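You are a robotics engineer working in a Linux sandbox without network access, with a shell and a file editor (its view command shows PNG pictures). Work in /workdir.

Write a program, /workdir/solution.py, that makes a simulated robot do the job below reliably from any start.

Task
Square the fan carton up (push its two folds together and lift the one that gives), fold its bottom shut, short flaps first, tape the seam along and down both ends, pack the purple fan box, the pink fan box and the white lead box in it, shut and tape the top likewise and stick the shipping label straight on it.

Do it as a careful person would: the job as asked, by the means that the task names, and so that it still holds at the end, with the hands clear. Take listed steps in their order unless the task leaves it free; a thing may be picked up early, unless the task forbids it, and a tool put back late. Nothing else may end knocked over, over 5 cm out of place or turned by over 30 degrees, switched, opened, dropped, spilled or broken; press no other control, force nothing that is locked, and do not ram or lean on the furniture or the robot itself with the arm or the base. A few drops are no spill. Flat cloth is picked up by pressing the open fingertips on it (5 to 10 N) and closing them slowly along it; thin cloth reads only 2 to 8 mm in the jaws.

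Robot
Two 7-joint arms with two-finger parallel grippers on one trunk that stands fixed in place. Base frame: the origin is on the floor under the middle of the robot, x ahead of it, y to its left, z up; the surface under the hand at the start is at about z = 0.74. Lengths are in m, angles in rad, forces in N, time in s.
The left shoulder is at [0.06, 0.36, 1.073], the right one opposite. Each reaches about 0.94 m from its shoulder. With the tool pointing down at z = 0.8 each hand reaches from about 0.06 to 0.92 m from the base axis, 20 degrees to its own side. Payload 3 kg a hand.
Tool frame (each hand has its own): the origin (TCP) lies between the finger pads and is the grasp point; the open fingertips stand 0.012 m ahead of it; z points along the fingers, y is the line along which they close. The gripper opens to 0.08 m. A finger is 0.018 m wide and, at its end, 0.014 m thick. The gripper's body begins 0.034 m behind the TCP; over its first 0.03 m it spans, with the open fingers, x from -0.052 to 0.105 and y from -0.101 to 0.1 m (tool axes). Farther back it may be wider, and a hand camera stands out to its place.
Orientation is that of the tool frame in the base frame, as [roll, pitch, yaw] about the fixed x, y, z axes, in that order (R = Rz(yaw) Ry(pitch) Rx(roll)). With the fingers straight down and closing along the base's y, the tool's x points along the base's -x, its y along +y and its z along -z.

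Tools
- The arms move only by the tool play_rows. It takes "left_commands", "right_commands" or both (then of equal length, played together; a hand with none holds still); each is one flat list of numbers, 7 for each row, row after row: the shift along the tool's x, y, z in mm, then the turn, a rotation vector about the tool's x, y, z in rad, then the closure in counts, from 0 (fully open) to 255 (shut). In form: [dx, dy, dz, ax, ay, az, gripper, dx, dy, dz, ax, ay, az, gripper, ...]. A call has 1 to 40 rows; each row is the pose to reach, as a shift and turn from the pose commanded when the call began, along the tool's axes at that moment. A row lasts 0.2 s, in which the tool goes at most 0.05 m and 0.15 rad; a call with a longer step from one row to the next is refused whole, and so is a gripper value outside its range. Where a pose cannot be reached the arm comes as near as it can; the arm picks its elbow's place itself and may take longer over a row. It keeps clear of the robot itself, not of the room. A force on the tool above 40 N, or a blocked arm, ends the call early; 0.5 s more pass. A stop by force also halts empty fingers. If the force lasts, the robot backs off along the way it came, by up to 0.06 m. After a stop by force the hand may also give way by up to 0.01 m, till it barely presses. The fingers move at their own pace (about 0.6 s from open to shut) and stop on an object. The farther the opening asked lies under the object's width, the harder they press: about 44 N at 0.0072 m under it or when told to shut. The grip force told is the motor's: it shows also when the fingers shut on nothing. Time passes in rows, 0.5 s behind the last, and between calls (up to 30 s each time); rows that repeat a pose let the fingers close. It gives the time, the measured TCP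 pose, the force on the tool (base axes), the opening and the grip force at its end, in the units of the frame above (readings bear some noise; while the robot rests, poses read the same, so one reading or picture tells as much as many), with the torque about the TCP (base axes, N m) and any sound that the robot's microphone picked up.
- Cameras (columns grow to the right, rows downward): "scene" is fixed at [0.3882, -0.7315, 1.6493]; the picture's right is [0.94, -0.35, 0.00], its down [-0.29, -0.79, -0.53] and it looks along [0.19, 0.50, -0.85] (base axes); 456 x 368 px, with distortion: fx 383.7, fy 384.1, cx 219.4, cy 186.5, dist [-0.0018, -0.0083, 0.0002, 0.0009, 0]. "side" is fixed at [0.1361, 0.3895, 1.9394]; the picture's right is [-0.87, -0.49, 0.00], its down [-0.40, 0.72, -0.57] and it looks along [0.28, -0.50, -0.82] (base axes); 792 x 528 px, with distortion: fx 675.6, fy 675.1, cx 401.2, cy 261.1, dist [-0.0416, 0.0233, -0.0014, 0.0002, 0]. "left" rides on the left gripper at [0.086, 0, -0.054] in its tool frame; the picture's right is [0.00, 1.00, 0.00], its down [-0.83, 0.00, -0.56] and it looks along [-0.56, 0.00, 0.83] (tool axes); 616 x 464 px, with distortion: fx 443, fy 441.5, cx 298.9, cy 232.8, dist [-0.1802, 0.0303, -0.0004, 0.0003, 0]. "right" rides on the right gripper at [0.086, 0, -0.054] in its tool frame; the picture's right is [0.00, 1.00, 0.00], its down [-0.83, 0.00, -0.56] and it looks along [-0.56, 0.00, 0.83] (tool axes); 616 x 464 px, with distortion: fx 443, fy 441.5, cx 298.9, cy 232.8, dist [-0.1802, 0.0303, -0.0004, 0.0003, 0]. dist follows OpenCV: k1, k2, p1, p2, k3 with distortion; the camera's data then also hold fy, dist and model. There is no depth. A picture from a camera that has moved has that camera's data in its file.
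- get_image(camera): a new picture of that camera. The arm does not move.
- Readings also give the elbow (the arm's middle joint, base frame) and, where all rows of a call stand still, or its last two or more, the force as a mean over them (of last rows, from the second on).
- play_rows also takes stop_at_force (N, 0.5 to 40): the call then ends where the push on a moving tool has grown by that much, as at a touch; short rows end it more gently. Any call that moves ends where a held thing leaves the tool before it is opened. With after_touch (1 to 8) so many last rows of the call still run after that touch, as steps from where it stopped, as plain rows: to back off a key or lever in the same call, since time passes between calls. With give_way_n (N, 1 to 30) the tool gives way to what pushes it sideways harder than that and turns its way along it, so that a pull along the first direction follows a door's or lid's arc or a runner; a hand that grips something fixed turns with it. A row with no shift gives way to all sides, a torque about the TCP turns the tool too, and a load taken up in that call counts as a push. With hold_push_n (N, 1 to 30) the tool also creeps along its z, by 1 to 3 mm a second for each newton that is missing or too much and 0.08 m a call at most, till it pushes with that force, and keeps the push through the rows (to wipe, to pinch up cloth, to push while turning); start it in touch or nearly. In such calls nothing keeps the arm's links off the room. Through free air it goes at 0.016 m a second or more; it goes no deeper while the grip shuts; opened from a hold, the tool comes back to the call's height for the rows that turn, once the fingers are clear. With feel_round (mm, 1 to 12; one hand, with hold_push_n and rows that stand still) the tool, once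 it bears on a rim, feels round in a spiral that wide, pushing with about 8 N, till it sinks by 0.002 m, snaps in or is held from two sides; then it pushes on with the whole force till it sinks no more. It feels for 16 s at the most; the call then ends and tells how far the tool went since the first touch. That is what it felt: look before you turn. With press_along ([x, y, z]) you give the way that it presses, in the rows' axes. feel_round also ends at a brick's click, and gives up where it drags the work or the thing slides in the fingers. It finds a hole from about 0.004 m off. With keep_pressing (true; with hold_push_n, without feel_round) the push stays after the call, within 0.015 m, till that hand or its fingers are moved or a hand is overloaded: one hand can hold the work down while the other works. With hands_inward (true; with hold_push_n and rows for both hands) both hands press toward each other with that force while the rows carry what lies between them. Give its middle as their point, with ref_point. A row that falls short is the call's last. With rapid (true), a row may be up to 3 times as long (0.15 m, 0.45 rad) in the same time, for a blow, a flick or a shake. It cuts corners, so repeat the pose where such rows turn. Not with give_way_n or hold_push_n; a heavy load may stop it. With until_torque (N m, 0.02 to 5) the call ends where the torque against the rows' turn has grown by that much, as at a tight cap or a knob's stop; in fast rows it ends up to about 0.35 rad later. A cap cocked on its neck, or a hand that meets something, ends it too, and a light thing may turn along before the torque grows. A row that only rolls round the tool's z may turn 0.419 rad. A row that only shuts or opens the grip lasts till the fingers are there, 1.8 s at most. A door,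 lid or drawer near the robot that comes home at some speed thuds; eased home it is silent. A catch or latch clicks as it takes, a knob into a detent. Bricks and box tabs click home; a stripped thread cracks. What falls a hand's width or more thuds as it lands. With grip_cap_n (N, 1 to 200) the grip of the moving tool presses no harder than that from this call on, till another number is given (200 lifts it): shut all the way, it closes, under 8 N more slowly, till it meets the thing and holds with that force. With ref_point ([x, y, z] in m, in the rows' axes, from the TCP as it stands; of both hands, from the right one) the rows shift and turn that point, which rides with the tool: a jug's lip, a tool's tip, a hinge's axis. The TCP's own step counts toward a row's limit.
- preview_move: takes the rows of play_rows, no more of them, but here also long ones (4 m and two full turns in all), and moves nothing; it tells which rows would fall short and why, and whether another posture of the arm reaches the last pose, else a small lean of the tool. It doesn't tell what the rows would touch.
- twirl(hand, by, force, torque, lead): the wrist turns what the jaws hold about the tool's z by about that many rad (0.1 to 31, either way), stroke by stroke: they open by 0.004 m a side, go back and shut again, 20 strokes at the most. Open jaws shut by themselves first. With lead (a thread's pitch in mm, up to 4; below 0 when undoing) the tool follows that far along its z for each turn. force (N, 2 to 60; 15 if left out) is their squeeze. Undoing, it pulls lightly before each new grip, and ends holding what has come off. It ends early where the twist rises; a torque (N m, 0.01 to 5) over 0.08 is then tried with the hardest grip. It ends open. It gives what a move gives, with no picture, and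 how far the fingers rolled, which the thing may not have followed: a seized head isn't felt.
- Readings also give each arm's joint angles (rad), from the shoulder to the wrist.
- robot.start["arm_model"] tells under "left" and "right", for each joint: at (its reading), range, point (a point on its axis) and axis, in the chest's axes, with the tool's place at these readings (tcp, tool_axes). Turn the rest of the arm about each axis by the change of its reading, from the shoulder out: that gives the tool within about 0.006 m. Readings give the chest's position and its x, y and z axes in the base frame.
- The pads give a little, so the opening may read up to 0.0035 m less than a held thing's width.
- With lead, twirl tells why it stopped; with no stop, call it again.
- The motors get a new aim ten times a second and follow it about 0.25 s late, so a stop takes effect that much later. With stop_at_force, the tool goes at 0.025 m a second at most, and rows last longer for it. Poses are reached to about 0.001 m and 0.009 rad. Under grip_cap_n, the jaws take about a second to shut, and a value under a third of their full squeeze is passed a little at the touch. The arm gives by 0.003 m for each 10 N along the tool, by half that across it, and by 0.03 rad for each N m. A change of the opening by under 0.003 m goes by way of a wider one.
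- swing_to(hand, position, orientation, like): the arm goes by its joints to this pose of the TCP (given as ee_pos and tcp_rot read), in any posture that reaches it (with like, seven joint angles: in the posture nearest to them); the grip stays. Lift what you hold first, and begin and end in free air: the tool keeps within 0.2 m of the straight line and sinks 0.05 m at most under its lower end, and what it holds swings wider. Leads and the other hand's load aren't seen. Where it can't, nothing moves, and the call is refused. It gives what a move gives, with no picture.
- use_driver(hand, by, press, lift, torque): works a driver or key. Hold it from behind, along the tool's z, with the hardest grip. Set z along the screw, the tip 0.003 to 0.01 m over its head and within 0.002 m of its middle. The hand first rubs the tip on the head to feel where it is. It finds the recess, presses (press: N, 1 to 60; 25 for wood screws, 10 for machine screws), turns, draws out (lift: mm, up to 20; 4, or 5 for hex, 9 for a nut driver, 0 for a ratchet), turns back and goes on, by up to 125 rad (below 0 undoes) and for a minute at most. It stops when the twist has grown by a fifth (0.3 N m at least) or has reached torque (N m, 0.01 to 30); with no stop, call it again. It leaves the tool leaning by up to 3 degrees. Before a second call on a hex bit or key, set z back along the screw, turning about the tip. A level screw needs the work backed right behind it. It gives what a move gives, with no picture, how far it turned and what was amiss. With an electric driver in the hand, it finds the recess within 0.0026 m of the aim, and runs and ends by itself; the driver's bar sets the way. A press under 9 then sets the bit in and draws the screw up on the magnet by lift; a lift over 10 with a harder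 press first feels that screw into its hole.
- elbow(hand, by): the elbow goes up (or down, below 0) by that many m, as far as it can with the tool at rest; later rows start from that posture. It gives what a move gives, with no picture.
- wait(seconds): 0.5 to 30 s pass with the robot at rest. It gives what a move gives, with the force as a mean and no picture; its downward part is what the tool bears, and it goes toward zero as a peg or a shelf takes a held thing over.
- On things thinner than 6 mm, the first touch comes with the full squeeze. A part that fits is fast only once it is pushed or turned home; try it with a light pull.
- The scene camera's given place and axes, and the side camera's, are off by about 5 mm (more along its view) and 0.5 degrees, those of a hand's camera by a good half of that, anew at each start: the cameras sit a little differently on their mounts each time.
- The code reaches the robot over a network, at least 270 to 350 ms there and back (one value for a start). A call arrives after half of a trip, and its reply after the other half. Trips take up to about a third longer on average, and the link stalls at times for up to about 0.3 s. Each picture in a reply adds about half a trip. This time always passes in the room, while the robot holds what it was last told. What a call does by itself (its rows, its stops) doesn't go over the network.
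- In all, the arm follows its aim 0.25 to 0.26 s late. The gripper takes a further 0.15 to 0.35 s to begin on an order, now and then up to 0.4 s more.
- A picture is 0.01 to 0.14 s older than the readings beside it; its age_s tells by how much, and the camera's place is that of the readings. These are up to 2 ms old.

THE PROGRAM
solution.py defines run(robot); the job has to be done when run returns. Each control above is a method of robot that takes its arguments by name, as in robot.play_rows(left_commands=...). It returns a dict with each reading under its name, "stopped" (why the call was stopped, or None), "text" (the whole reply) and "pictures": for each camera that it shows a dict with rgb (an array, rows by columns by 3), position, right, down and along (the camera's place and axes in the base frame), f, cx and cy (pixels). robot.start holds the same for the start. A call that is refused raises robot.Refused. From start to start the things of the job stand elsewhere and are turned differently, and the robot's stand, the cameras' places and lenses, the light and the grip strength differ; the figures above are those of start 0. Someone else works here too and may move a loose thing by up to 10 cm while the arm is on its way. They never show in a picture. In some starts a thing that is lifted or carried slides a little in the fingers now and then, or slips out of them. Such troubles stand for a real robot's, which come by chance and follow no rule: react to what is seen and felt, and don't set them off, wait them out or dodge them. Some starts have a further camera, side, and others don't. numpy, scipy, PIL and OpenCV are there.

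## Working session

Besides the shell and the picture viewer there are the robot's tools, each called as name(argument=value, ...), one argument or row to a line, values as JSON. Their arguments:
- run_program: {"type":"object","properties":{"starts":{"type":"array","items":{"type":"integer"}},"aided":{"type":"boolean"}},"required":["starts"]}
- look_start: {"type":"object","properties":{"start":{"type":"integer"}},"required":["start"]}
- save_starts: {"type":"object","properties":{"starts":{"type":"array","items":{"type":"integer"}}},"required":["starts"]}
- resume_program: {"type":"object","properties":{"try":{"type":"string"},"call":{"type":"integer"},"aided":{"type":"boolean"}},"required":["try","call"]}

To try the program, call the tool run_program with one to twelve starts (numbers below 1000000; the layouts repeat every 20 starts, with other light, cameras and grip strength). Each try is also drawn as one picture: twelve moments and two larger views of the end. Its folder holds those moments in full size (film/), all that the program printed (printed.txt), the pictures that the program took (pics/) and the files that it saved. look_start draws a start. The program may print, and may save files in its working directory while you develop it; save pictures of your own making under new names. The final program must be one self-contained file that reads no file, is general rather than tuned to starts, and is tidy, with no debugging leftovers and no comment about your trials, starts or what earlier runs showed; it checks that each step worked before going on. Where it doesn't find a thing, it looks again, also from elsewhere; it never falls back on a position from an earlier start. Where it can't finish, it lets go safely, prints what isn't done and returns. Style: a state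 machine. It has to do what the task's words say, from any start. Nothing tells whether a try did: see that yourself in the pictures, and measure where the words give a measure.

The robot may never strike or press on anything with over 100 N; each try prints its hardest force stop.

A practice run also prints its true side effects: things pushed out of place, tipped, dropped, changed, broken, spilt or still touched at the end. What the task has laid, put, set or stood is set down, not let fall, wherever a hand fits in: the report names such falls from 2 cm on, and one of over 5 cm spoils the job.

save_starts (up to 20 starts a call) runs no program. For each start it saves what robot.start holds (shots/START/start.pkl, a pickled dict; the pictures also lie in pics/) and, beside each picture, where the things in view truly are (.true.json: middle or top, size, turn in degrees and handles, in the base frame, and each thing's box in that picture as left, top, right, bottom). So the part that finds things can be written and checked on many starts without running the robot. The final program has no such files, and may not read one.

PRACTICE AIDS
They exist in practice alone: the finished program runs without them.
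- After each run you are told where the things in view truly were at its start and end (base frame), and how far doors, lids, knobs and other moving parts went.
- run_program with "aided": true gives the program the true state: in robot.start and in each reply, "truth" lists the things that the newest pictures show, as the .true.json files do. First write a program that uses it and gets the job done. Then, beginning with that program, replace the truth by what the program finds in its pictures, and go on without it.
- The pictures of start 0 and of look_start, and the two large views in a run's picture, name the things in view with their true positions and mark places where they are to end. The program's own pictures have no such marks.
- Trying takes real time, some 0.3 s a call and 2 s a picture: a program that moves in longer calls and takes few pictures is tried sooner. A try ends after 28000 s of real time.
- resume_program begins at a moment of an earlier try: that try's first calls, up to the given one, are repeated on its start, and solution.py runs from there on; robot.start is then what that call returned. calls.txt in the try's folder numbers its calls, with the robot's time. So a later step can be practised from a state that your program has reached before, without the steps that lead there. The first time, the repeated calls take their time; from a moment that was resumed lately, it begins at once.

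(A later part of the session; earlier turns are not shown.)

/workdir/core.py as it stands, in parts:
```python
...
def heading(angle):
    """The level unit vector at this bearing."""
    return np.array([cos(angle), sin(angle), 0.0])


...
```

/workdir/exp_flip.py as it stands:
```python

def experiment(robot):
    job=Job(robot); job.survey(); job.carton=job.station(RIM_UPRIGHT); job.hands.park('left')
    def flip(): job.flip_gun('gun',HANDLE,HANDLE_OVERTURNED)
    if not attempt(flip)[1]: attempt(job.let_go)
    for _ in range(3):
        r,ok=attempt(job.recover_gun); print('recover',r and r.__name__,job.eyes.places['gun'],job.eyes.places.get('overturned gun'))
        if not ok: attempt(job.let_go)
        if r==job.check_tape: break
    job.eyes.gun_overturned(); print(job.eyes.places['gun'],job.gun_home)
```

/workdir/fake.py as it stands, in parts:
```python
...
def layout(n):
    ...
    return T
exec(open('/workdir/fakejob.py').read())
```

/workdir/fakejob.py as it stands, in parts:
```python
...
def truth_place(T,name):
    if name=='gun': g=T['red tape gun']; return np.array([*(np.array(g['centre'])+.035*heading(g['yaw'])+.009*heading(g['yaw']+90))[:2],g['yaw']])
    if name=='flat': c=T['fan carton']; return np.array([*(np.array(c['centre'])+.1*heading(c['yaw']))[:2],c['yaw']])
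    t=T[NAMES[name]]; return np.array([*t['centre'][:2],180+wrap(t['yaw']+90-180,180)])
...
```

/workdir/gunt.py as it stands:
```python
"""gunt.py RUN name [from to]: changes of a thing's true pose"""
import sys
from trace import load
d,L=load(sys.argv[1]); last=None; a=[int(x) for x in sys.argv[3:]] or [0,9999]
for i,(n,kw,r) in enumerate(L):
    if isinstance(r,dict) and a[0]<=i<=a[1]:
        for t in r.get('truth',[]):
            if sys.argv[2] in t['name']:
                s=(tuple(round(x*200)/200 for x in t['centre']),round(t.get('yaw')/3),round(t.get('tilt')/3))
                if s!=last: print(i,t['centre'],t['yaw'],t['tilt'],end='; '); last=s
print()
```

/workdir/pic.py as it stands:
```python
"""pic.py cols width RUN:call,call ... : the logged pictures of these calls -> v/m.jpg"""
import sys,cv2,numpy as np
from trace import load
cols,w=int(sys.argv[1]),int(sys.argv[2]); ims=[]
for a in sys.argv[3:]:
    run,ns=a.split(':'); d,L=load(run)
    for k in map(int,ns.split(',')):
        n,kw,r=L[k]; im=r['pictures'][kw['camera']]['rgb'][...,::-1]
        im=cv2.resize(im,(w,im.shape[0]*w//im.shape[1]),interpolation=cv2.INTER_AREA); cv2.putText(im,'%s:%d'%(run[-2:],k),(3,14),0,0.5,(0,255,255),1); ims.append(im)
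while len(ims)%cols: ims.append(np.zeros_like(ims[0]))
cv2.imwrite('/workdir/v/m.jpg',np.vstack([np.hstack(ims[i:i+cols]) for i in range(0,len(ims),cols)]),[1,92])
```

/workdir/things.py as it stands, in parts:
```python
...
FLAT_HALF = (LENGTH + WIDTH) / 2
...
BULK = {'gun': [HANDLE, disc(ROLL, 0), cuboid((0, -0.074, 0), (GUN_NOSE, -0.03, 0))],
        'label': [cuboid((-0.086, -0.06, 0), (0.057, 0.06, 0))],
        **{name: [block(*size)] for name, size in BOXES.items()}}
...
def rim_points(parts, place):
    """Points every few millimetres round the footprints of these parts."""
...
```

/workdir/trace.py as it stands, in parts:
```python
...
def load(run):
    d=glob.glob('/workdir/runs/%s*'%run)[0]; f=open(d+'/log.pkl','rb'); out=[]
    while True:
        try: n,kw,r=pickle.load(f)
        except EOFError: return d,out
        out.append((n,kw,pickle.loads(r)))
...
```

```bash
cd /workdir && cat > t_slide.py <<'E'
import sys,numpy as np
from trace import load
for run in sys.argv[1:]:
    d,L=load(run); src=open(d+'/solution.py').read().split('\n'); cur=None; out=[]; pend=None
    for i,(n,kw,r) in enumerate(L[:130]):
        if not isinstance(r,dict): continue
        w=kw.get('where',[]); line=src[w[0][1]-1] if w else ''
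        if 'right * slide' in line and 'shift' in line:
            pend=(i,cur,np.array(L[i-1][2]['right_ee_pos']),np.array(r['right_ee_pos']),r['right_force'])
        for t in r.get('truth',[]):
            if t['name']=='fan carton':
                cur=np.array([*t['centre'][:2],t['yaw']/1000])
                if pend and i>pend[0]+3:
                    print(run,pend[0],'hand',((pend[3]-pend[2])*1000).round(),'F',pend[4],'carton',((cur-pend[1])*1000).round()); pend=None
E
python3 t_slide.py 048_start23 048_start28 048_start39 048_start61 048_start77 049_start28 049_start38 049_start39 049_start61 049_start77 050_start29 050_start35 050_start37 050_start38 050_start41 050_start58
```

```text
048_start23 37 hand [  3. -15.  -0.] F [-1.0, 2.7, 6.2] carton [ 2. -3.  0.]
048_start61 36 hand [  3. -11.   0.] F [-0.6, 3.1, 5.7] carton [ 0. -2.  0.]
048_start77 22 hand [  4. -28.   0.] F [0.4, 2.7, 3.1] carton [-2. -5.  2.]
049_start38 23 hand [-1. -8. -0.] F [-0.5, 3.1, 5.3] carton [-1. -1.  1.]
049_start39 75 hand [ 0. -8.  0.] F [-0.2, 3.9, 8.2] carton [ 0. -5.  0.]
049_start61 36 hand [  2. -10.   0.] F [-1.2, 4.0, 4.6] carton [ 0. -2.  0.]
049_start77 22 hand [  4. -27.  -0.] F [-0.5, 1.4, 4.1] carton [ 1. -5.  0.]
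050_start29 23 hand [ 2. -9.  0.] F [-0.4, 5.7, 8.8] carton [ 1. -3.  0.]
050_start35 22 hand [  0. -19.   0.] F [-0.1, 4.2, 4.5] carton [ 1. -4.  0.]
050_start35 66 hand [ -0. -12.   0.] F [-0.4, 3.8, 5.9] carton [ 0. -4.  0.]
050_start35 110 hand [-1. -9.  0.] F [-1.0, 3.7, 5.6] carton [-1. -2.  0.]
050_start37 22 hand [  3. -25.   0.] F [-1.1, 3.1, 4.7] carton [-1. -5.  1.]
050_start38 22 hand [-1. -9. -0.] F [-0.4, 2.4, 4.0] carton [ 0. -1.  0.]
050_start41 36 hand [  3. -10.  -0.] F [-0.2, 1.7, 2.4] carton [ 1. -2.  0.]
050_start58 22 hand [ 1. -7. -0.] F [-1.4, 3.4, 4.4] carton [-1. -1.  1.]
```

```bash
cd /workdir && cat fakejob.py | head -80; cat layouts.py
```

```text
def require(*a): pass
NAMES=dict(purple='purple fan box',pink='pink fan box',white='white lead box',label='shipping label')
def truth_place(T,name):
    if name=='gun': g=T['red tape gun']; return np.array([*(np.array(g['centre'])+.035*heading(g['yaw'])+.009*heading(g['yaw']+90))[:2],g['yaw']])
    if name=='flat': c=T['fan carton']; return np.array([*(np.array(c['centre'])+.1*heading(c['yaw']))[:2],c['yaw']])
    t=T[NAMES[name]]; return np.array([*t['centre'][:2],180+wrap(t['yaw']+90-180,180)])
Eyes.shoot=lambda s,*h:[None]
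def _spot(s,name,*a):
    if sys._getframe(1).f_code.co_name=='check_standing': return False
    if name not in s.places: s.places[name]=truth_place(s.robot.T,name)
    return True
Eyes.spot=_spot; Eyes.unmoved=lambda *a:True
Eyes.handle_widths=lambda s:np.ones(3); Eyes.inside=lambda *a:True; Eyes.label_on=lambda *a:0; Job.rips=lambda s:9
class _P: tape_on=lambda s,p,q:np.ones(len(p),bool)
def _shoot(s,*h): s.latest=[_P()]; return s.latest
Eyes.shoot=_shoot
Shape.find=lambda s,p,g,*a:(np.array(g)*([1,1,1,1]+[0]*(len(g)-4)),1)
seam_of=lambda p,c:c
_prep=Hands.prepare
def prep(s,*a,**k):
    r=s.robot; r.transit=1
    if 'clear_of' in k: r.open=False
    try: _prep(s,*a,**k)
    finally: r.transit=0
    if os.environ.get('V'): print('   ',sys._getframe(1).f_code.co_name,list(k),r.report())
Hands.prepare=prep
Hands.bear=lambda s,*a,**k:0.0
def _feel(s,along,up,lean): s.hands.move(right=s.gun_pose(along,up,lean)); return np.sign(along)*(OUTER_LENGTH+ROLLER)
Job.feel_wall=_feel
_take,_put=Job.take_gun,Job.put_gun
def take(s): r=s.hands.robot; r.skip={'red tape gun'}; _take(s); r.gun=True; r.skip=set()
def put(s,place):
    r=s.hands.robot; r.skip={'red tape gun'}; _put(s,place); r.gun=False; r.skip=set(); r.obs['red tape gun']=(np.array([*place[:2],.769])-.035*heading(place[2])-.009*heading(place[2]+90),*r.obs['red tape gun'][1:])
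Job.take_gun,Job.put_gun=take,put
if os.environ.get('P'):
    _plan=Hands.plan
    def plan(s,*a,**k):
        r=_plan(s,*a,**k); f=sys._getframe(1)
        while not isinstance(f.f_locals.get('self'),Job): f=f.f_back
        print('      plan',f.f_code.co_name,f.f_lineno,{h:(v[1],round(v[2],2)) for h,v in r.items()}); return r
    Hands.plan=plan
def swept(f):
    def g(s,goal,*a):
        if s.carton.rim==goal.rim:
            o=s.footprints(); d=min(s.carton.towards(goal,t).room(o) for t in np.linspace(0,1,15)); s.hands.robot.note('CC',d,'sweep')
        return f(s,goal,*a)
    return g
Job.carry_carton=swept(Job.carry_carton); Job.carry_clamped=swept(Job.carry_clamped)
def one(n):
    global table_edge
    r=Fake(n); j=r.job=Job(r); table_edge=lambda p:r.T['edge']-.006; out='%2d'%n; st=j.survey; info=''; r.open=True
    if os.environ.get('TOP'):
        j.survey(); r.reset(); j.to_pack=[]; j.to_do=j.to_do[-2:]; [r.obs.pop(NAMES[b]) for b in BOXES]; j.carton=j.station(RIM_UPRIGHT); j.find_carton(j.carton); st=j.square; r.reset()
    if os.environ.get('FLIP'):
        j.survey(); j.carton=j.station(RIM_UPRIGHT); j.hands.park('left'); r.reset(); r.open=False; r.skip={'red tape gun'}; o=out
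        for dx,dy,da in((0,0,0),(-.04,-.06,-15)):
            j.eyes.places['overturned gun']=j.gun_home+(dx,dy,da)
            try: j.flip_gun('overturned gun',HANDLE_OVERTURNED,HANDLE)
            except Trouble as e: o+=' TROUBLE %s'%e
            o+=' | '+r.report()
        return o
    while st:
        ph=st.__name__; r.skip=set()
        if ph=='pack': ph=j.to_pack[0]; r.obs.pop(NAMES[ph]); r.open=True
        if ph=='label': r.skip={'label feeder'}
        if ph=='stand_up': r.job=None
        try: st=st()
        except Trouble as e: out+='\n     %s TROUBLE %s'%(ph,e); break
        r.job=j
        p='%.2f,%.2f,%d'%tuple(j.carton.place[:3]) if j.carton else ''
        if ph=='start_tape': info+=' L%d'%j.end_lean; continue_=0
        if p not in info[-32:]: info+=' %s:%s'%(ph[:3],p)
        w=r.report()
        if w: out+='\n     %s: %s'%(ph,w)
        if ph==os.environ.get('END') or (os.environ.get('TOP') and ph=='stand_up' and 0): break
    return out[:2]+info+' t=%.0f'%r.time+out[2:]
if __name__=='__main__':
    from multiprocessing import Pool
    if len(sys.argv)==2: print(one(int(sys.argv[1]))); sys.exit()
    with Pool(2) as p:
import json,glob
def things(n):
    T={}
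    for f in glob.glob('/workdir/shots/%d/pics/*.true.json'%n):
        for t in json.load(open(f))['things']: T[t['name']]=t
    return T
```

```bash
cd /workdir && cat > t_gap.py <<'E'
import sys; sys.argv=['x']
src=open('fake.py').read().replace("exec(open('/workdir/fakejob.py').read())",""); exec(src)
exec(open('fakejob.py').read().split('Eyes.shoot=')[0])
for n in range(20):
    T=layout(n); x,y,d=truth_place(T,'flat'); o='%2d flat %.2f %.2f %d '%(n,x,y,d)
    for name in('label','purple','pink','white','gun'):
        try: P=rim_points(BULK[name],truth_place(T,name))
        except KeyError: continue
        out,al=((P-(x,y))@np.column_stack([heading(d),heading(d+90)])[:2]).T
        s=1 if name=='gun' else -1
        g=[(s*out-FLAT_HALF)[abs(al)<w].min()*1000 if (abs(al)<w).any() else 999 for w in(.045,.11,.16)]
        if min(g)<40: o+=' | %s %s'%(name,','.join('%.0f'%v for v in g))
    print(o)
E
python3 t_gap.py
```

```text
 0 flat 0.55 -0.37 -90  | white 39,38,38
 1 flat 0.41 -0.18 -78  | label 999,999,4 | gun -2,-3,-3
 2 flat 0.55 -0.30 -98  | gun 69,8,8
 3 flat 0.50 -0.40 -78  | white 27,18,14 | gun 0,0,0
 4 flat 0.46 -0.21 -90  | label 999,38,38 | purple 35,35,35
 5 flat 0.45 -0.27 -90  | white 39,38,38
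 6 flat 0.48 -0.21 -80 
 7 flat 0.45 -0.17 -90  | white 39,38,38
 8 flat 0.43 -0.23 -81  | white 35,35,35 | gun 19,19,19
 9 flat 0.49 -0.31 -88  | label 999,999,26 | white 28,25,25
10 flat 0.52 -0.23 -81  | white 999,39,22
11 flat 0.53 -0.23 -73 
12 flat 0.50 -0.34 -104  | white 999,34,30 | gun 103,39,27
13 flat 0.46 -0.32 -96  | label 999,64,31
14 flat 0.40 -0.27 -90  | white 39,38,38
15 flat 0.50 -0.27 -90  | white 17,16,16
16 flat 0.58 -0.26 -96  | white 999,60,32
17 flat 0.71 -0.26 -83  | label 999,9,-1 | white 33,33,33
18 flat 0.59 -0.27 -99  | white 30,29,29
19 flat 0.35 -0.27 -97  | white 39,35,35 | gun 125,-7,-7
```

```bash
cd /workdir && grep -H -i "failed" runs/04[7-9]*/printed.txt runs/050*/printed.txt | grep -i -v "force on the tool passed" | cut -c1-230 | sed 's#runs/##; s#/printed.txt##' | head -60
```

```text
047_start41:#68   square failed: a move was cut short: out of reach
047_start41:#81   square failed: a move was cut short: out of reach
047_start41:#94   square failed: a move was cut short: out of reach
047_start41:#107   square failed: a move was cut short: out of reach
047_start44:#62   fold failed: a move was cut short: out of reach
047_start44:#94   fold failed: a move was cut short: out of reach
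047_start44:#126   fold failed: a move was cut short: out of reach
047_start44:#158   fold failed: a move was cut short: out of reach
047_start53:#62   fold failed: a move was cut short: out of reach
047_start53:#94   fold failed: a move was cut short: out of reach
047_start53:#126   fold failed: a move was cut short: out of reach
047_start53:#158   fold failed: a move was cut short: out of reach
047_start57:#208   pack failed: the purple box was missed
047_start57:#228   pack failed: the purple box was missed
047_start57:#248   pack failed: the purple box was missed
047_start57:#268   pack failed: the purple box was missed
048_start28:#101   square failed: the flaps were missed
048_start28:#116   square failed: the flaps were missed
048_start28:#131   square failed: the flaps were missed
048_start28:#146   square failed: the flaps were missed
048_start39:#43   stand_up failed: nothing to press on for: left and right
048_start39:#44   let_go failed: a move was cut short: out of reach
048_start39:#45   let_go failed: a move was cut short: out of reach
048_start39:#61   square failed: the flaps were missed
048_start39:#82   square failed: the flaps were missed
048_start39:#103   square failed: the flaps were missed
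048_start39:#116   square failed: a move was cut short: out of reach
048_start39:#118   let_go failed: a move was cut short: out of reach
048_start39:#120   let_go failed: a move was cut short: out of reach
048_start39:#122   let_go failed: a move was cut short: out of reach
048_start39:#124   let_go failed: a move was cut short: out of reach
048_start39:#126   let_go failed: a move was cut short: out of reach
048_start61:#87   fold_short failed: a short flap was missed
048_start61:#161   let_go failed: a move was cut short: out of reach
048_start61:#163   let_go failed: a move was cut short: out of reach
048_start61:#166   let_go failed: a move was cut short: out of reach
048_start64:#299   pack failed: cannot get to: pink
048_start64:#343   pack failed: cannot get to: pink
048_start64:#383   pack failed: cannot get to: pink
048_start64:#427   pack failed: cannot get to: pink
048_start77:#99   square failed: the flaps were missed
048_start77:#114   square failed: the flaps were missed
048_start77:#129   square failed: the flaps were missed
048_start77:#144   square failed: the flaps were missed
049_start20:#186   turn_over failed: the carton is not clamped
049_start20:#202   turn_over failed: the carton is not clamped
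049_start20:#218   turn_over failed: the carton is not clamped
049_start20:#234   turn_over failed: the carton is not clamped
049_start27:#102   start_tape failed: a move was cut short: stopped in row 11 (right hand): the held thing left the tool; the commanded pose is now the measured one
049_start27:#175   return_gun failed: a move was cut short: stopped in row 8 (right hand): the held thing left the tool; the commanded pose is now the measured one
049_start27:#202   turn_over failed: the carton is not clamped
049_start27:#218   turn_over failed: the carton is not clamped
049_start27:#234   turn_over failed: the carton is not clamped
049_start27:#250   turn_over failed: the carton is not clamped
049_start28:#207   turn_over failed: the carton is not clamped
049_start28:#223   turn_over failed: the carton is not clamped
049_start28:#239   turn_over failed: the carton is not clamped
049_start28:#255   turn_over failed: the carton is not clamped
049_start32:#199   turn_over failed: the carton is not clamped
049_start32:#215   turn_over failed: the carton is not clamped
```

```bash
cd /workdir && python3 trace.py 050_start44 224 256 x | cut -c1-260; python3 gunt.py 050_start44 "purple fan box" 200 300
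```

```text
225 move(**{hand: path[1] for hand, pa| L F-0,0,0 g74 424,73,861 | bbf=90 fbf=90 lbf=90 lw=88 rbf=90 c456,-57,792/0/90 
227 move(**stages['pick'], speed=0.05)| L F0,1,0 g74 426,75,806 
228 grip(**{hand: 0}, squeeze=BOX_SQUE| L F1,0,0 g53 426,75,806 
229 move(**stages['carry'], speed=0.15| L F-0,-2,0 g30 441,-45,1031 !!heard: thud !!stopped in row 15 (left hand): the held thing left the tool; the commanded pose is now the measured one
230 move(**{hand: [shifted(aim[hand], | L F1,0,1 g0 426,76,861 
231 touch(3, **{hand: -Z * 0.06})| L F0,1,1 g0 426,76,802 
232 grip(**{hand: min(gap(hand) + 0.01| L F-1,0,-0 g16 426,76,802 R F-1,0,0 g80 381,-559,1192 
233 retreat(*free)| L F-0,-0,0 g16 426,76,842 R F-0,-0,-0 g80 381,-559,1233 
234 retreat(*free)| L F0,0,1 g16 426,75,1070 R F1,0,-1 g80 382,-559,1234 
235 retreat(*free)| L F0,0,0 g16 460,301,1121 R F0,1,0 g80 480,-458,1174 
236 prepare(**{hand: [p] for hand, p i| L F1,0,-0 g16 460,302,1121 R F0,1,-1 g80 480,-457,1174 
237 swing prepare(**{hand: [p] for hand, p i| R F0,-1,0 g80 480,-457,1173 
238 swing prepare(**{hand: [p] for hand, p i| L F1,1,-0 g16 462,298,1123 
239 prepare(**{hand: [p] for hand, p i| L F-1,0,-1 g16 357,-10,1267 R F-1,-0,-0 g80 445,-337,1268 
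242 park(other(hand))| R F-1,1,0 g80 482,-458,1173 
243 swing park(other(hand))| R F0,-0,-0 g80 480,-460,1172 
244 park(other(hand))| R F-0,0,-0 g80 378,-560,1192 
245 prepare(clear_of, **paths)| L F0,-0,-0 g74 462,296,1124 
246 swing prepare(clear_of, **paths)| L F0,-0,1 g74 460,300,1123 
247 prepare(clear_of, **paths)| L F0,-0,0 g74 354,74,1056 
249 prepare(clear_of, **paths)| L F0,0,0 g74 460,300,1120 
250 swing prepare(clear_of, **paths)| L F-1,0,-1 g74 460,300,1123 
251 prepare(clear_of, **paths)| L F0,-1,-1 g74 374,28,1056 
253 move(**{hand: path[1] for hand, pa| L F0,0,-0 g74 425,18,909 !!stopped in row 7 (left hand): the force on the tool passed its limit at 40 N (the readings are from after the stop); the commanded pose is now the measured one
254 grip(**{hand: min(gap(hand) + 0.01| L F-1,1,0 g80 425,18,910 R F-1,0,0 g80 379,-560,1192 
255 retreat(*free)| L F1,0,0 g80 426,17,949 R F-1,0,0 g80 379,-561,1231 
256 retreat(*free)| L F-0,-0,-1 g80 426,16,1070 R F1,-0,0 g80 379,-561,1232 
200 [0.404, 0.074, 0.778] -90.0 0; 229 [0.421, 0.026, 0.778] -98.0 0; 232 [0.421, 0.02, 0.778] -98.0 0; 291 [0.458, -0.208, 1.003] 1.0 0; 292 [0.458, -0.209, 0.805] 1.0 0; 293 [0.458, -0.208, 0.786] 1.0 0; 295 [0.494, -0.207, 0.786] 5.0 0; 299 [0.509, -0.206, 0.786] 7.0 0; 300 [0.532, -0.207, 0.786] 2.0 0; 
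```

```bash
cd /workdir && grep -H -i "left the tool\|slid in" runs/0*/printed.txt | cut -c1-120 | sed 's#runs/##; s#/printed.txt##' | head -40; python3 trace.py 050_start29 376 379 x | cut -c1-200;  python3 trace.py 050_start29 460 463 x | cut -c1-200; python3 gunt.py 050_start29 "purple fan box" 300 600;python3 gunt.py 050_start29 "pink fan box" 300 600; python3 gunt.py 050_start29 "white lead box" 300 600; python3 gunt.py 050_start29 "red tape gun" 0 600 | cut -c1-1500
```

```text
049_start27:#102   start_tape failed: a move was cut short: stopped in row 11 (right hand): the held th
049_start27:#175   return_gun failed: a move was cut short: stopped in row 8 (right hand): the held thi
049_start38:#167   return_gun failed: a move was cut short: stopped in row 12 (right hand): the held th
050_start29:#202   fetch_gun failed: a move was cut short: stopped in row 7 (right hand): the held thin
050_start29:#274   return_gun failed: a move was cut short: stopped in row 13 (right hand): the held th
050_start29:#378   pack failed: a move was cut short: stopped in row 9 (right hand): the held thing lef
050_start29:#462   pack failed: a move was cut short: stopped in row 10 (right hand): the held thing le
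050_start44:#229   pack failed: a move was cut short: stopped in row 15 (left hand): the held thing lef
050_start6:#57   recover_gun failed: a move was cut short: stopped in row 12 (right hand): the held thi
376 move(**stages['pick'], speed=0.05)| R F-1,-0,-1 g74 515,36,806 | bbf=89 fbf=90 lbf=90 lw=88 rbf=90 c478,-168,792/0/89 
377 grip(**{hand: 0}, squeeze=BOX_SQUE| R F-2,-2,4 g53 515,37,806 
378 move(**stages['carry'], speed=0.15| R F-0,-0,1 g31 515,34,1006 !!stopped in row 9 (right hand): the held thing left the tool; the commanded pose is now the measured one
379 move(**{hand: [shifted(aim[hand], | R F0,0,0 g0 513,38,859 
460 move(**stages['pick'], speed=0.05)| R F-1,1,0 g60 455,-40,781 | bbf=89 fbf=90 lbf=90 lw=88 rbf=90 c478,-168,792/0/89 
461 grip(**{hand: 0}, squeeze=BOX_SQUE| R F0,0,-0 g39 455,-40,780 
462 move(**stages['carry'], speed=0.15| R F-1,-1,-1 g16 455,-46,1006 !!heard: thud !!stopped in row 10 (right hand): the held thing left the tool; the commanded pose is now the measured one
463 grip(**{hand: min(gap(hand) + 0.01| L F-0,0,-1 g80 362,583,1192 R F0,0,0 g31 455,-44,1005 
300 [0.495, 0.035, 0.778] -87.0 0; 378 [0.506, 0.035, 0.778] -86.0 0; 402 [0.482, -0.269, 1.006] 2.0 0; 403 [0.482, -0.269, 0.807] 2.0 0; 404 [0.482, -0.268, 0.787] 2.0 0; 406 [0.518, -0.269, 0.786] -2.0 1; 410 [0.532, -0.27, 0.786] -3.0 1; 411 [0.555, -0.269, 0.786] -2.0 1; 412 [0.57, -0.268, 0.787] 0.0 1; 501 [0.613, -0.192, 0.797] 19.0 1; 502 [0.613, -0.191, 0.787] 19.0 1; 527 [0.617, -0.201, 0.786] 16.0 0; 532 [0.614, -0.193, 0.786] 19.0 0; 
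300 [0.57, 0.172, 0.778] -108.0 0; 432 [0.481, -0.27, 1.002] -178.0 0; 433 [0.481, -0.27, 0.806] -178.0 0; 434 [0.481, -0.268, 0.787] -178.0 0; 435 [0.481, -0.267, 0.786] -178.0 1; 436 [0.446, -0.268, 0.786] -174.0 1; 440 [0.428, -0.269, 0.786] -171.0 1; 441 [0.407, -0.269, 0.786] -173.0 1; 442 [0.391, -0.27, 0.786] -177.0 1; 501 [0.444, -0.253, 0.797] -157.0 1; 502 [0.444, -0.252, 0.787] -157.0 1; 521 [0.444, -0.253, 0.786] -157.0 0; 527 [0.446, -0.256, 0.786] -160.0 0; 532 [0.446, -0.255, 0.786] -157.0 0; 
300 [0.435, -0.042, 0.76] -85.0 0; 462 [0.433, -0.043, 0.76] -85.0 0; 484 [0.481, -0.267, 0.984] 2.0 0; 485 [0.481, -0.266, 0.79] 2.0 0; 486 [0.481, -0.265, 0.769] 2.0 0; 487 [0.481, -0.265, 0.764] 2.0 0; 501 [0.527, -0.219, 0.775] 21.0 1; 502 [0.527, -0.217, 0.765] 21.0 0; 520 [0.527, -0.218, 0.764] 21.0 0; 527 [0.53, -0.224, 0.764] 19.0 0; 532 [0.528, -0.219, 0.764] 21.0 0; 
28 [0.602, -0.701, 0.769] -2.0 0; 128 [0.602, -0.701, 0.848] -2.0 0; 129 [0.45, -0.305, 1.354] 15.0 90; 131 [0.45, -0.307, 1.352] 15.0 90; 133 [0.684, -0.155, 1.136] 22.0 90; 135 [0.704, -0.151, 1.042] 21.0 90; 137 [0.7, -0.153, 1.042] 21.0 90; 138 [0.698, -0.153, 1.043] 21.0 90; 139 [0.697, -0.154, 1.042] 21.0 90; 140 [0.696, -0.155, 1.043] 21.0 90; 142 [0.69, -0.156, 1.061] 19.0 90; 143 [0.678, -0.162, 1.082] 20.0 90; 144 [0.669, -0.165, 1.108] 21.0 90; 145 [0.659, -0.169, 1.109] 21.0 90; 146 [0.659, -0.17, 1.106] 21.0 90; 148 [0.616, -0.186, 1.105] 22.0 90; 149 [0.58, -0.201, 1.105] 22.0 90; 154 [0.499, -0.233, 1.105] 22.0 90; 155 [0.412, -0.267, 1.103] 22.0 90; 156 [0.315, -0.307, 1.057] 22.0 90; 157 [0.315, -0.307, 1.047] 22.0 90; 160 [0.318, -0.306, 1.047] 22.0 90; 161 [0.319, -0.305, 1.048] 22.0 90; 162 [0.32, -0.304, 1.047] 22.0 90; 163 [0.322, -0.304, 1.048] 22.0 90; 164 [0.323, -0.303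, 1.048] 22.0 90; 169 [0.325, -0.302, 1.049] 22.0 90; 172 [0.327, -0.303, 1.049] 22.0 90; 173 [0.329, -0.302, 1.048] 22.0 90; 174 [0.324, -0.303, 1.04] 21.0 90; 175 [0.318, -0.307, 1.044] 21.0 90; 176 [0.318, -0.309, 1.144] 21.0 90; 177 [0.453, -0.306, 1.35] 12.0 89; 179 [0.515, -0.499, 1.172] -3.0 1; 180 [0.602, -0.7, 0.837] -3.0 1; 181 [0.604, -0.702, 0.787] -3.0 1; 182 [0.604, -0.701, 0.769] -3.0 1; 202 [0.597, -0.701, 0.769] -5.0 0; 220 [0.597, -0.701, 0.848] -5.0 0; 221 [0.451, -0.308, 1.351] 13.0 90; 225 [0.689, -0.161, 1.138] 20.0 90; 229 [0.708, -0.15, 1.04] 21.0 90; 230 [0.706,
```

```bash
cd /workdir && python3 trace.py 049_start27 101 102 x | cut -c1-150; python3 trace.py 049_start27 172 175 x | cut -c1-150;python3 trace.py 049_start38 164 167 x | cut -c1-150; python3 trace.py 050_start29 201 202 x | cut -c1-150; python3 trace.py 050_start29 271 274 x | cut -c1-150; python3 trace.py 050_start6 54 57 x | cut -c1-150; python3 gunt.py 049_start27 "red tape gun" 98 104;  python3 gunt.py 049_start27 "red tape gun" 173 190; python3 gunt.py 049_start38 "red tape gun" 165 190; python3 gunt.py 050_start29 "red tape gun" 272 290; python3 gunt.py 050_start54 "red tape gun" 98 110
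```

```text
101 shift(right=Z * 0.08, speed=0.06)| L F0,0,15 g80 428,-132,958 R F0,-1,-4 g22 427,-535,849 | bbf=90 fbf=90 lbf=90 lw=88 rbf=90 c415,-15,891/-140/90
102 move(right=path[0], speed=0.1, spi| L F1,-2,5 g80 428,-132,960 R F0,1,1 g0 429,-448,1014 | bbf=89 fbf=89 lbf=90 lw=88 rbf=90 c415,-15,891/-140/90 
172 move(right=gun_aloft(), speed=0.15| R F0,-0,-4 g22 428,-261,1380 | bbf=90 fbf=90 ftf=3 lbf=90 lw=88 rbf=90 c415,-14,891/-139/90 
173 prepare(right=[above, grip])| R F-0,1,-4 g22 428,-261,1380 
174 swing prepare(right=[above, grip])| R F-0,0,-4 g22 480,-460,1173 
175 prepare(right=[above, grip])| L F3,-2,0 g80 362,576,1193 R F0,-1,-2 g0 443,-514,928 !!heard: thud !!stopped in row 8 (right hand): the held thing 
164 move(right=gun_aloft(), speed=0.15| R F0,0,-4 g22 427,-276,1380 | bbf=90 fbf=90 lbf=90 lw=88 rbf=90 c491,-73,891/-149/90 
165 prepare(right=[above, grip])| R F0,1,-4 g22 427,-275,1380 
166 swing prepare(right=[above, grip])| R F0,-1,-4 g22 480,-475,1173 
167 prepare(right=[above, grip])| R F2,1,-0 g0 657,-635,872 !!heard: thud !!stopped in row 12 (right hand): the held thing left the tool; the commande
202 shift(right=Z * 0.08, speed=0.06)| R F-0,0,1 g0 570,-715,845 | bbf=90 btf=3 fbf=90 lbf=90 lw=88 rbf=90 c512,-121,891/-157/90 !!stopped in row 7 (r
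271 move(right=gun_aloft(), speed=0.15| R F1,0,-4 g22 428,-315,1378 | bbf=89 btf=3 fbf=90 lbf=90 lw=88 rbf=90 c514,-123,891/-156/90 
272 prepare(right=[above, grip])| R F0,1,-4 g22 427,-315,1378 
273 swing prepare(right=[above, grip])| R F-0,0,-5 g22 480,-515,1173 | bbf=89 fbf=90 lbf=90 lw=88 rbf=90 c514,-123,891/-156/90 
274 prepare(right=[above, grip])| R F0,0,-0 g0 569,-717,839 !!heard: thud !!stopped in row 13 (right hand): the held thing left the tool; the commande
54 prepare(right=lay)| R F-0,-0,-4 g22 480,-461,1173 |  c466,-114,742/-80/0 
55 swing prepare(right=lay)| R F-0,-0,-4 g22 569,-373,1214 
56 prepare(right=lay)| R F1,0,-5 g22 713,-435,1086 
57 move(right=lay[1:], speed=0.06)| R F-0,-0,0 g11 665,-485,1034 |  c468,-113,742/-80/0 !!stopped in row 12 (right hand): the held thing left the tool
98 [0.457, -0.511, 0.769] 10.0 0; 101 [0.458, -0.512, 0.849] 10.0 0; 
173 [0.453, -0.254, 1.35] 13.0 90; 174 [0.512, -0.437, 1.173] 10.0 0; 175 [0.489, -0.514, 0.767] 16.0 176; 
165 [0.452, -0.269, 1.348] 14.0 90; 166 [0.514, -0.452, 1.173] 10.0 0; 167 [0.632, -0.721, 0.767] -3.0 176; 
272 [0.452, -0.308, 1.349] 13.0 90; 273 [0.515, -0.5, 1.172] -3.0 0; 274 [0.589, -0.713, 0.786] 2.0 90; 
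98 [0.407, -0.611, 0.769] 10.0 0; 100 [0.408, -0.609, 0.848] 10.0 1; 
```

```bash
cd /workdir && python3 pic.py 3 600 050_start6:36,48,50 050_start29:282,302,304; cat vt.py; cat exp_flip.py
```

```text
import glob,sys,time,pickle,os
for f in('core.py','things.py','sight.py','layouts.py'): exec(open(f).read())
from trace import load
np.set_printoptions(precision=1,suppress=True,linewidth=200)
def pics(run):
    d,L=load(run); grey={}; M={h:Mount() for h in HANDS}; out=[]; last=L[0][2]
    for n,kw,r in L:
        if n=='get_image':
            c=kw['camera']
            if c not in HANDS: continue
            p=r['pictures'][c]; grey.setdefault(c,table_tone(p['rgb'])); P=Picture(p,M[c],grey[c],last[c+'_finger_gap']); len(M[c].views)<7 and M[c].learn(P); P.rgb=p['rgb']; P.cam=c; P.where=kw['where']; out.append(P)
        elif isinstance(r,dict): last=r
    return out
def draw(P,items):
    im=P.rgb[...,::-1].copy(); im[P.free==0]//=2
    for sh,pl in items:
        if pl is None: continue
        c=sh.parts(pl); w,nn=P.outline(c)
        for q in P.project(w@np.vstack(c)):
            if abs(q).max()<3000: cv2.circle(im,tuple(q.round().astype(int)),1,(0,255,0),-1)
    return im
def sheet(ims,cols,w,name='a'):
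    ims=[cv2.resize(i,(w,w*464//616),interpolation=cv2.INTER_AREA) for i in ims]
    while len(ims)%cols: ims.append(ims[0]*0)
    cv2.imwrite('v/%s.jpg'%name,np.vstack([np.hstack(ims[i:i+cols]) for i in range(0,len(ims),cols)]),[1,92])
def tru(n):
    T=things(n%20); o={}
    for k,nm in(('purple','purple fan box'),('pink','pink fan box'),('white','white lead box'),('label','shipping label')): o[k]=np.array([*T[nm]['centre'][:2],T[nm]['yaw']+90])
    if 'fan carton' in T: c=T['fan carton']; o['flat']=np.array([*(np.array(c['centre'])+.1*heading(c['yaw']))[:2],c['yaw']])
    return o
SH=SHAPES
def err(pl,t): return 'none' if pl is None else '%s'%np.array([*(pl[:2]-t[:2])*1000,wrap(pl[2]-t[2],180)]) if t is not None else '(%.3f %.3f %.1f)'%tuple(pl[:3])

def experiment(robot):
    job=Job(robot); job.survey(); job.carton=job.station(RIM_UPRIGHT); job.hands.park('left')
    def flip(): job.flip_gun('gun',HANDLE,HANDLE_OVERTURNED)
    if not attempt(flip)[1]: attempt(job.let_go)
    for _ in range(3):
        r,ok=attempt(job.recover_gun); print('recover',r and r.__name__,job.eyes.places['gun'],job.eyes.places.get('overturned gun'))
        if not ok: attempt(job.let_go)
        if r==job.check_tape: break
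    job.eyes.gun_overturned(); print(job.eyes.places['gun'],job.gun_home)
```

View /workdir/v/m.jpg

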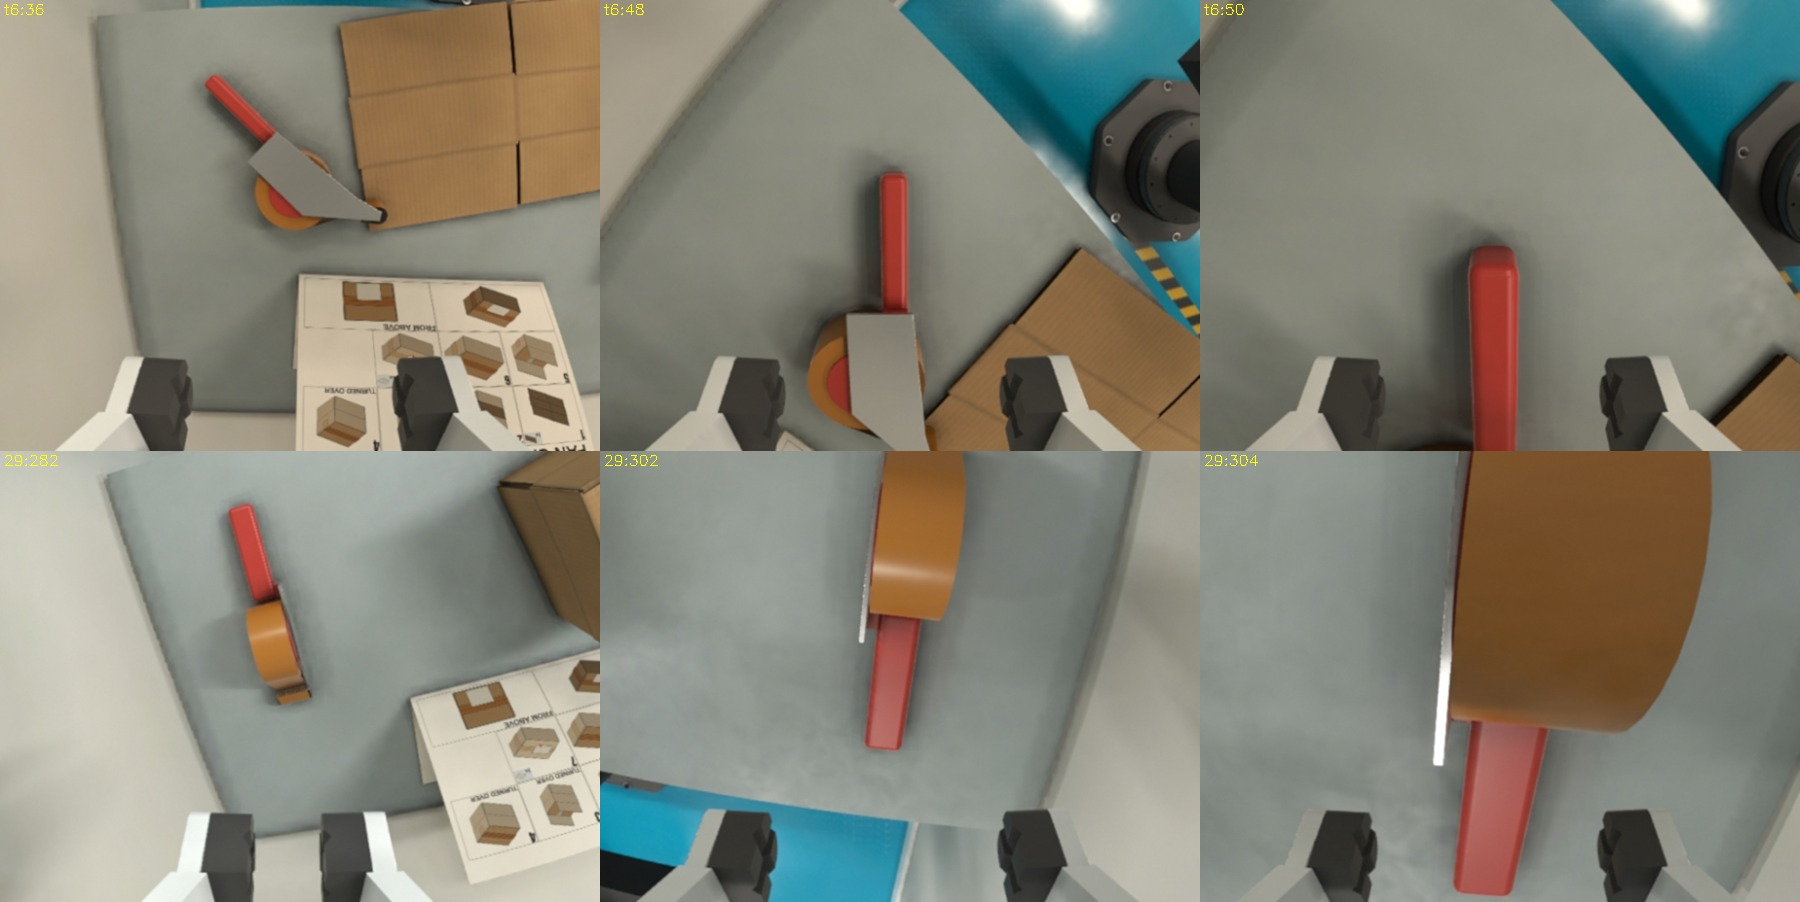

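```bash
cd /workdir && python3 trace.py 050_start29 154 175 x m q | cut -c1-230; python3 trace.py 050_start29 246 262 x m | cut -c1-200; ls runs/050_start29/film
```

```text
154 move(right=gun_pose(along, ROLLER | L F-1,-1,13 g80 486,-158,958 q0.9,0.4,-0.0,2.0,0.3,0.4,-0.6 M0.01,0.10,0.04 R F0,-0,8 g22 474,-244,1132 q-0.0,0.1,-0.2,2.2,1.1,2.0,0.4 M0.07,-0.31,0.02 | bbf=90 btf=3 fbf=90 lbf=90 lw=88 rbf
155 move(right=gun_pose(along, ROLLER | L F-1,-1,13 g80 486,-158,958 q0.9,0.4,-0.0,2.0,0.3,0.4,-0.6 M0.02,0.08,0.00 R F1,-0,5 g22 382,-280,1125 q-0.1,-0.1,-0.3,2.5,1.0,2.1,0.2 M0.18,-0.51,-0.02 !!heard: rip, rip
156 move(right=[gun_pose(OUTER_LENGTH | L F-2,1,13 g80 486,-158,958 q0.9,0.4,-0.0,2.0,0.3,0.4,-0.6 M0.05,0.10,-0.08 R F-0,0,-3 g22 280,-323,1059 q-0.2,-0.2,-0.4,2.7,0.7,2.0,-0.6 M-0.12,0.22,0.00 
157 move(right=gun_pose(along, up, lea| L F-2,0,13 g80 486,-158,958 q0.9,0.4,-0.0,2.0,0.3,0.4,-0.6 M0.01,0.09,-0.03 R F-0,1,-4 g22 280,-323,1050 q-0.2,-0.2,-0.4,2.7,0.7,2.0,-0.6 M-0.12,0.24,0.00 
158 gone = bear(2, 0.028, lambda: (tor| L F-1,-0,12 g80 486,-158,958 q0.9,0.4,-0.0,2.0,0.3,0.4,-0.6 M0.03,0.09,-0.01 R F-0,1,-4 g22 281,-322,1049 q-0.2,-0.2,-0.4,2.7,0.7,2.0,-0.6 M-0.09,0.23,0.00 
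159 gone = bear(2, 0.028, lambda: (tor| L F-1,-0,13 g80 486,-158,958 q0.9,0.4,-0.0,2.0,0.3,0.4,-0.6 M0.01,0.09,0.00 R F0,0,-4 g22 282,-321,1050 q-0.2,-0.2,-0.4,2.7,0.7,2.0,-0.6 M-0.06,0.23,-0.02 
160 gone = bear(2, 0.028, lambda: (tor| L F-1,0,12 g80 486,-158,958 q0.9,0.4,-0.0,2.0,0.3,0.4,-0.6 M0.02,0.12,-0.01 R F-0,-0,-4 g22 283,-321,1049 q-0.2,-0.2,-0.4,2.7,0.7,2.0,-0.6 M-0.09,0.23,0.03 
161 gone = bear(2, 0.028, lambda: (tor| L F-2,-0,13 g80 486,-158,958 q0.9,0.4,-0.0,2.0,0.3,0.4,-0.6 M0.03,0.09,0.00 R F-0,1,-4 g22 284,-321,1050 q-0.2,-0.2,-0.4,2.7,0.7,2.0,-0.6 M-0.08,0.24,-0.03 
162 gone = bear(2, 0.028, lambda: (tor| L F-0,-0,13 g80 486,-158,958 q0.9,0.4,-0.0,2.0,0.3,0.4,-0.6 M-0.02,0.09,-0.01 R F1,0,-4 g22 285,-320,1049 q-0.2,-0.2,-0.4,2.7,0.7,2.0,-0.6 M-0.14,0.18,-0.04 
163 gone = bear(2, 0.028, lambda: (tor| L F-2,-1,14 g80 486,-158,958 q0.9,0.4,-0.0,2.0,0.3,0.4,-0.6 M0.00,0.10,-0.05 R F0,0,-5 g22 286,-319,1050 q-0.1,-0.2,-0.4,2.7,0.7,2.0,-0.6 M-0.09,0.25,0.00 
164 gone = bear(2, 0.028, lambda: (tor| L F-2,0,13 g80 486,-158,958 q0.9,0.4,-0.0,2.0,0.3,0.4,-0.6 M0.00,0.10,0.02 R F-0,0,-2 g22 288,-319,1050 q-0.1,-0.2,-0.4,2.7,0.7,2.0,-0.6 M-0.04,0.14,0.03 
165 gone = bear(2, 0.028, lambda: (tor| L F-1,1,13 g80 486,-158,958 q0.9,0.4,-0.0,2.0,0.3,0.4,-0.6 M0.02,0.12,-0.01 R F-2,-1,-1 g22 289,-319,1051 q-0.1,-0.2,-0.4,2.7,0.7,2.0,-0.6 M-0.15,0.23,-0.01 !!heard: rip
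166 gone = bear(2, 0.028, lambda: (tor| L F-0,-0,12 g80 486,-158,958 q0.9,0.4,-0.0,2.0,0.3,0.4,-0.6 M0.01,0.12,-0.03 R F-7,-2,1 g22 289,-318,1051 q-0.1,-0.2,-0.4,2.7,0.7,2.0,-0.6 M-0.21,0.24,-0.13 
167 gone = bear(2, 0.028, lambda: (tor| L F-0,-0,12 g80 486,-158,958 q0.9,0.4,-0.0,2.0,0.3,0.4,-0.6 M0.04,0.16,-0.05 R F-7,-3,3 g22 289,-318,1050 q-0.1,-0.2,-0.4,2.7,0.7,2.0,-0.6 M-0.23,0.22,-0.14 
168 gone = bear(2, 0.028, lambda: (tor| L F-0,0,12 g80 486,-158,958 q0.9,0.4,-0.0,2.0,0.3,0.4,-0.6 M-0.01,0.12,-0.04 R F-11,-3,4 g22 289,-318,1051 q-0.1,-0.2,-0.4,2.7,0.7,2.0,-0.6 M-0.26,0.22,-0.06 | bbf=90 btf=3 fbf=90 lbf=90 lw=
169 gone = bear(2, 0.028, lambda: (tor| L F0,-0,13 g80 486,-158,958 q0.9,0.4,-0.0,2.0,0.3,0.4,-0.6 M0.01,0.18,-0.02 R F-12,-4,5 g22 289,-318,1051 q-0.1,-0.2,-0.4,2.7,0.7,2.0,-0.6 M-0.33,0.27,-0.16 
170 gone = bear(2, 0.028, lambda: (tor| L F-1,-0,12 g80 486,-158,958 q0.9,0.4,-0.0,2.0,0.3,0.4,-0.6 M0.01,0.08,-0.01 R F-15,-5,8 g22 290,-318,1051 q-0.1,-0.2,-0.4,2.7,0.7,2.0,-0.6 M-0.37,0.24,-0.18 
171 gone = bear(2, 0.028, lambda: (tor| L F1,0,12 g80 486,-158,958 q0.9,0.4,-0.0,2.0,0.3,0.4,-0.6 M-0.06,0.11,0.03 R F-16,-6,8 g22 290,-318,1051 q-0.1,-0.2,-0.4,2.7,0.7,2.0,-0.6 M-0.39,0.30,-0.23 
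172 gone = bear(2, 0.028, lambda: (tor| L F2,0,13 g80 487,-158,958 q0.9,0.4,-0.0,2.0,0.3,0.4,-0.6 M-0.01,0.12,0.07 R F-14,-4,6 g22 292,-318,1052 q-0.1,-0.2,-0.4,2.7,0.7,2.0,-0.6 M-0.33,0.40,-0.09 
173 move(right=turned(tool, lever, np.| L F5,1,12 g80 489,-157,958 q0.9,0.4,-0.1,2.0,0.3,0.4,-0.6 M-0.03,0.13,0.18 R F-8,-3,-4 g22 294,-318,1050 q-0.1,-0.2,-0.4,2.7,0.7,2.0,-0.6 M-0.44,1.12,-0.09 | bbf=90 btf=3 fbf=90 lbf=90 lw=88
174 move(right=turned(tool, lever, np.| L F0,1,2 g80 490,-156,959 q0.9,0.4,-0.1,2.0,0.3,0.4,-0.6 M0.02,0.05,-0.03 R F-2,-2,-1 g22 289,-319,1039 q-0.1,-0.1,-0.4,2.7,0.7,2.0,-0.7 M-0.09,0.01,0.01 | bbf=90 btf=3 fbf=90 lbf=90 lw=88 r
175 shift(right=np.clip(force('right')| R F-0,-1,-5 g22 283,-322,1043 q-0.1,-0.2,-0.4,2.7,0.7,2.0,-0.7 M-0.10,0.22,0.00 
246 move(right=gun_pose(along, ROLLER | L F-0,-0,12 g80 492,-158,958 M0.04,0.12,0.01 R F0,-0,10 g22 479,-243,1133 M-0.01,-0.31,-0.02 | bbf=90 btf=3 fbf=90 lbf=90 lw=88 rbf=90 c513,-125,891/-158/90 !!h
247 move(right=gun_pose(along, ROLLER | L F0,1,14 g80 492,-158,958 M0.06,0.10,-0.05 R F0,0,5 g22 390,-277,1126 M0.01,-0.46,0.02 !!heard: rip, rip
248 move(right=[gun_pose(OUTER_LENGTH | L F0,1,14 g80 492,-158,958 M0.04,0.09,-0.03 R F1,-0,-4 g22 285,-320,1058 M-0.10,0.24,-0.04 
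249 move(right=gun_pose(along, up, lea| L F0,0,14 g80 492,-158,958 M0.05,0.07,-0.01 R F0,1,-4 g22 285,-319,1049 M-0.09,0.24,0.00 
250 gone = bear(2, 0.028, lambda: (tor| L F0,1,14 g80 492,-158,958 M0.06,0.10,-0.08 R F-0,0,-5 g22 286,-319,1049 M-0.07,0.23,0.02 
251 gone = bear(2, 0.028, lambda: (tor| L F0,2,13 g80 492,-158,958 M0.02,0.06,0.00 R F-0,-0,-4 g22 287,-318,1050 M-0.09,0.24,0.05 
252 gone = bear(2, 0.028, lambda: (tor| L F-0,1,14 g80 492,-158,958 M0.04,0.10,-0.03 R F1,0,-4 g22 289,-318,1050 M-0.08,0.24,0.01 
253 gone = bear(2, 0.028, lambda: (tor| L F-0,1,13 g80 492,-158,958 M0.05,0.08,0.05 R F0,-1,-4 g22 289,-319,1049 M-0.11,0.23,0.01 
254 gone = bear(2, 0.028, lambda: (tor| L F-0,1,14 g80 492,-158,958 M0.01,0.08,-0.06 R F-0,0,-3 g22 290,-318,1050 M-0.13,0.26,0.00 
255 gone = bear(2, 0.028, lambda: (tor| L F0,1,14 g80 492,-158,958 M0.04,0.07,-0.02 R F-1,0,-3 g22 292,-317,1049 M-0.11,0.24,-0.02 
256 gone = bear(2, 0.028, lambda: (tor| L F-1,0,14 g80 492,-158,958 M0.05,0.13,-0.02 R F0,-0,-5 g22 293,-316,1049 M-0.09,0.22,-0.02 
257 gone = bear(2, 0.028, lambda: (tor| L F0,1,13 g80 492,-158,958 M0.00,0.09,-0.08 R F-0,-0,-4 g22 293,-316,1050 M-0.10,0.22,0.00 
258 gone = bear(2, 0.028, lambda: (tor| L F-1,2,14 g80 492,-158,958 M0.05,0.11,-0.01 R F-1,0,-4 g22 294,-315,1050 M-0.16,0.35,-0.03 !!heard: rip
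259 gone = bear(2, 0.028, lambda: (tor| L F0,1,14 g80 492,-158,958 M0.06,0.09,0.02 R F-3,-1,-4 g22 294,-315,1050 M-0.17,0.39,-0.01 
260 gone = bear(2, 0.028, lambda: (tor| L F-0,0,13 g80 492,-158,958 M0.03,0.10,0.02 R F-3,-0,-3 g22 295,-315,1050 M-0.18,0.41,0.00 
261 gone = bear(2, 0.028, lambda: (tor| L F1,1,14 g80 492,-158,958 M0.03,0.09,-0.04 R F-4,-1,-4 g22 295,-316,1049 M-0.20,0.47,0.02 | bbf=89 btf=3 fbf=90 lbf=90 lw=88 rbf=90 c513,-125,891/-158/90 
262 move(right=turned(tool, lever, np.| L F1,-1,13 g80 492,-158,958 M0.03,0.07,0.28 R F-6,-3,-6 g22 296,-316,1049 M-0.45,1.14,-0.18 | bbf=89 btf=3 fbf=90 lbf=90 lw=88 rbf=90 c513,-125,891/-157/90 
00_0s.png
01_55s.png
02_97s.png
03_170s.png
04_270s.png
05_377s.png
06_576s.png
07_750s.png
08_934s.png
09_1153s.png
10_1349s.png
11_1650s.png
```

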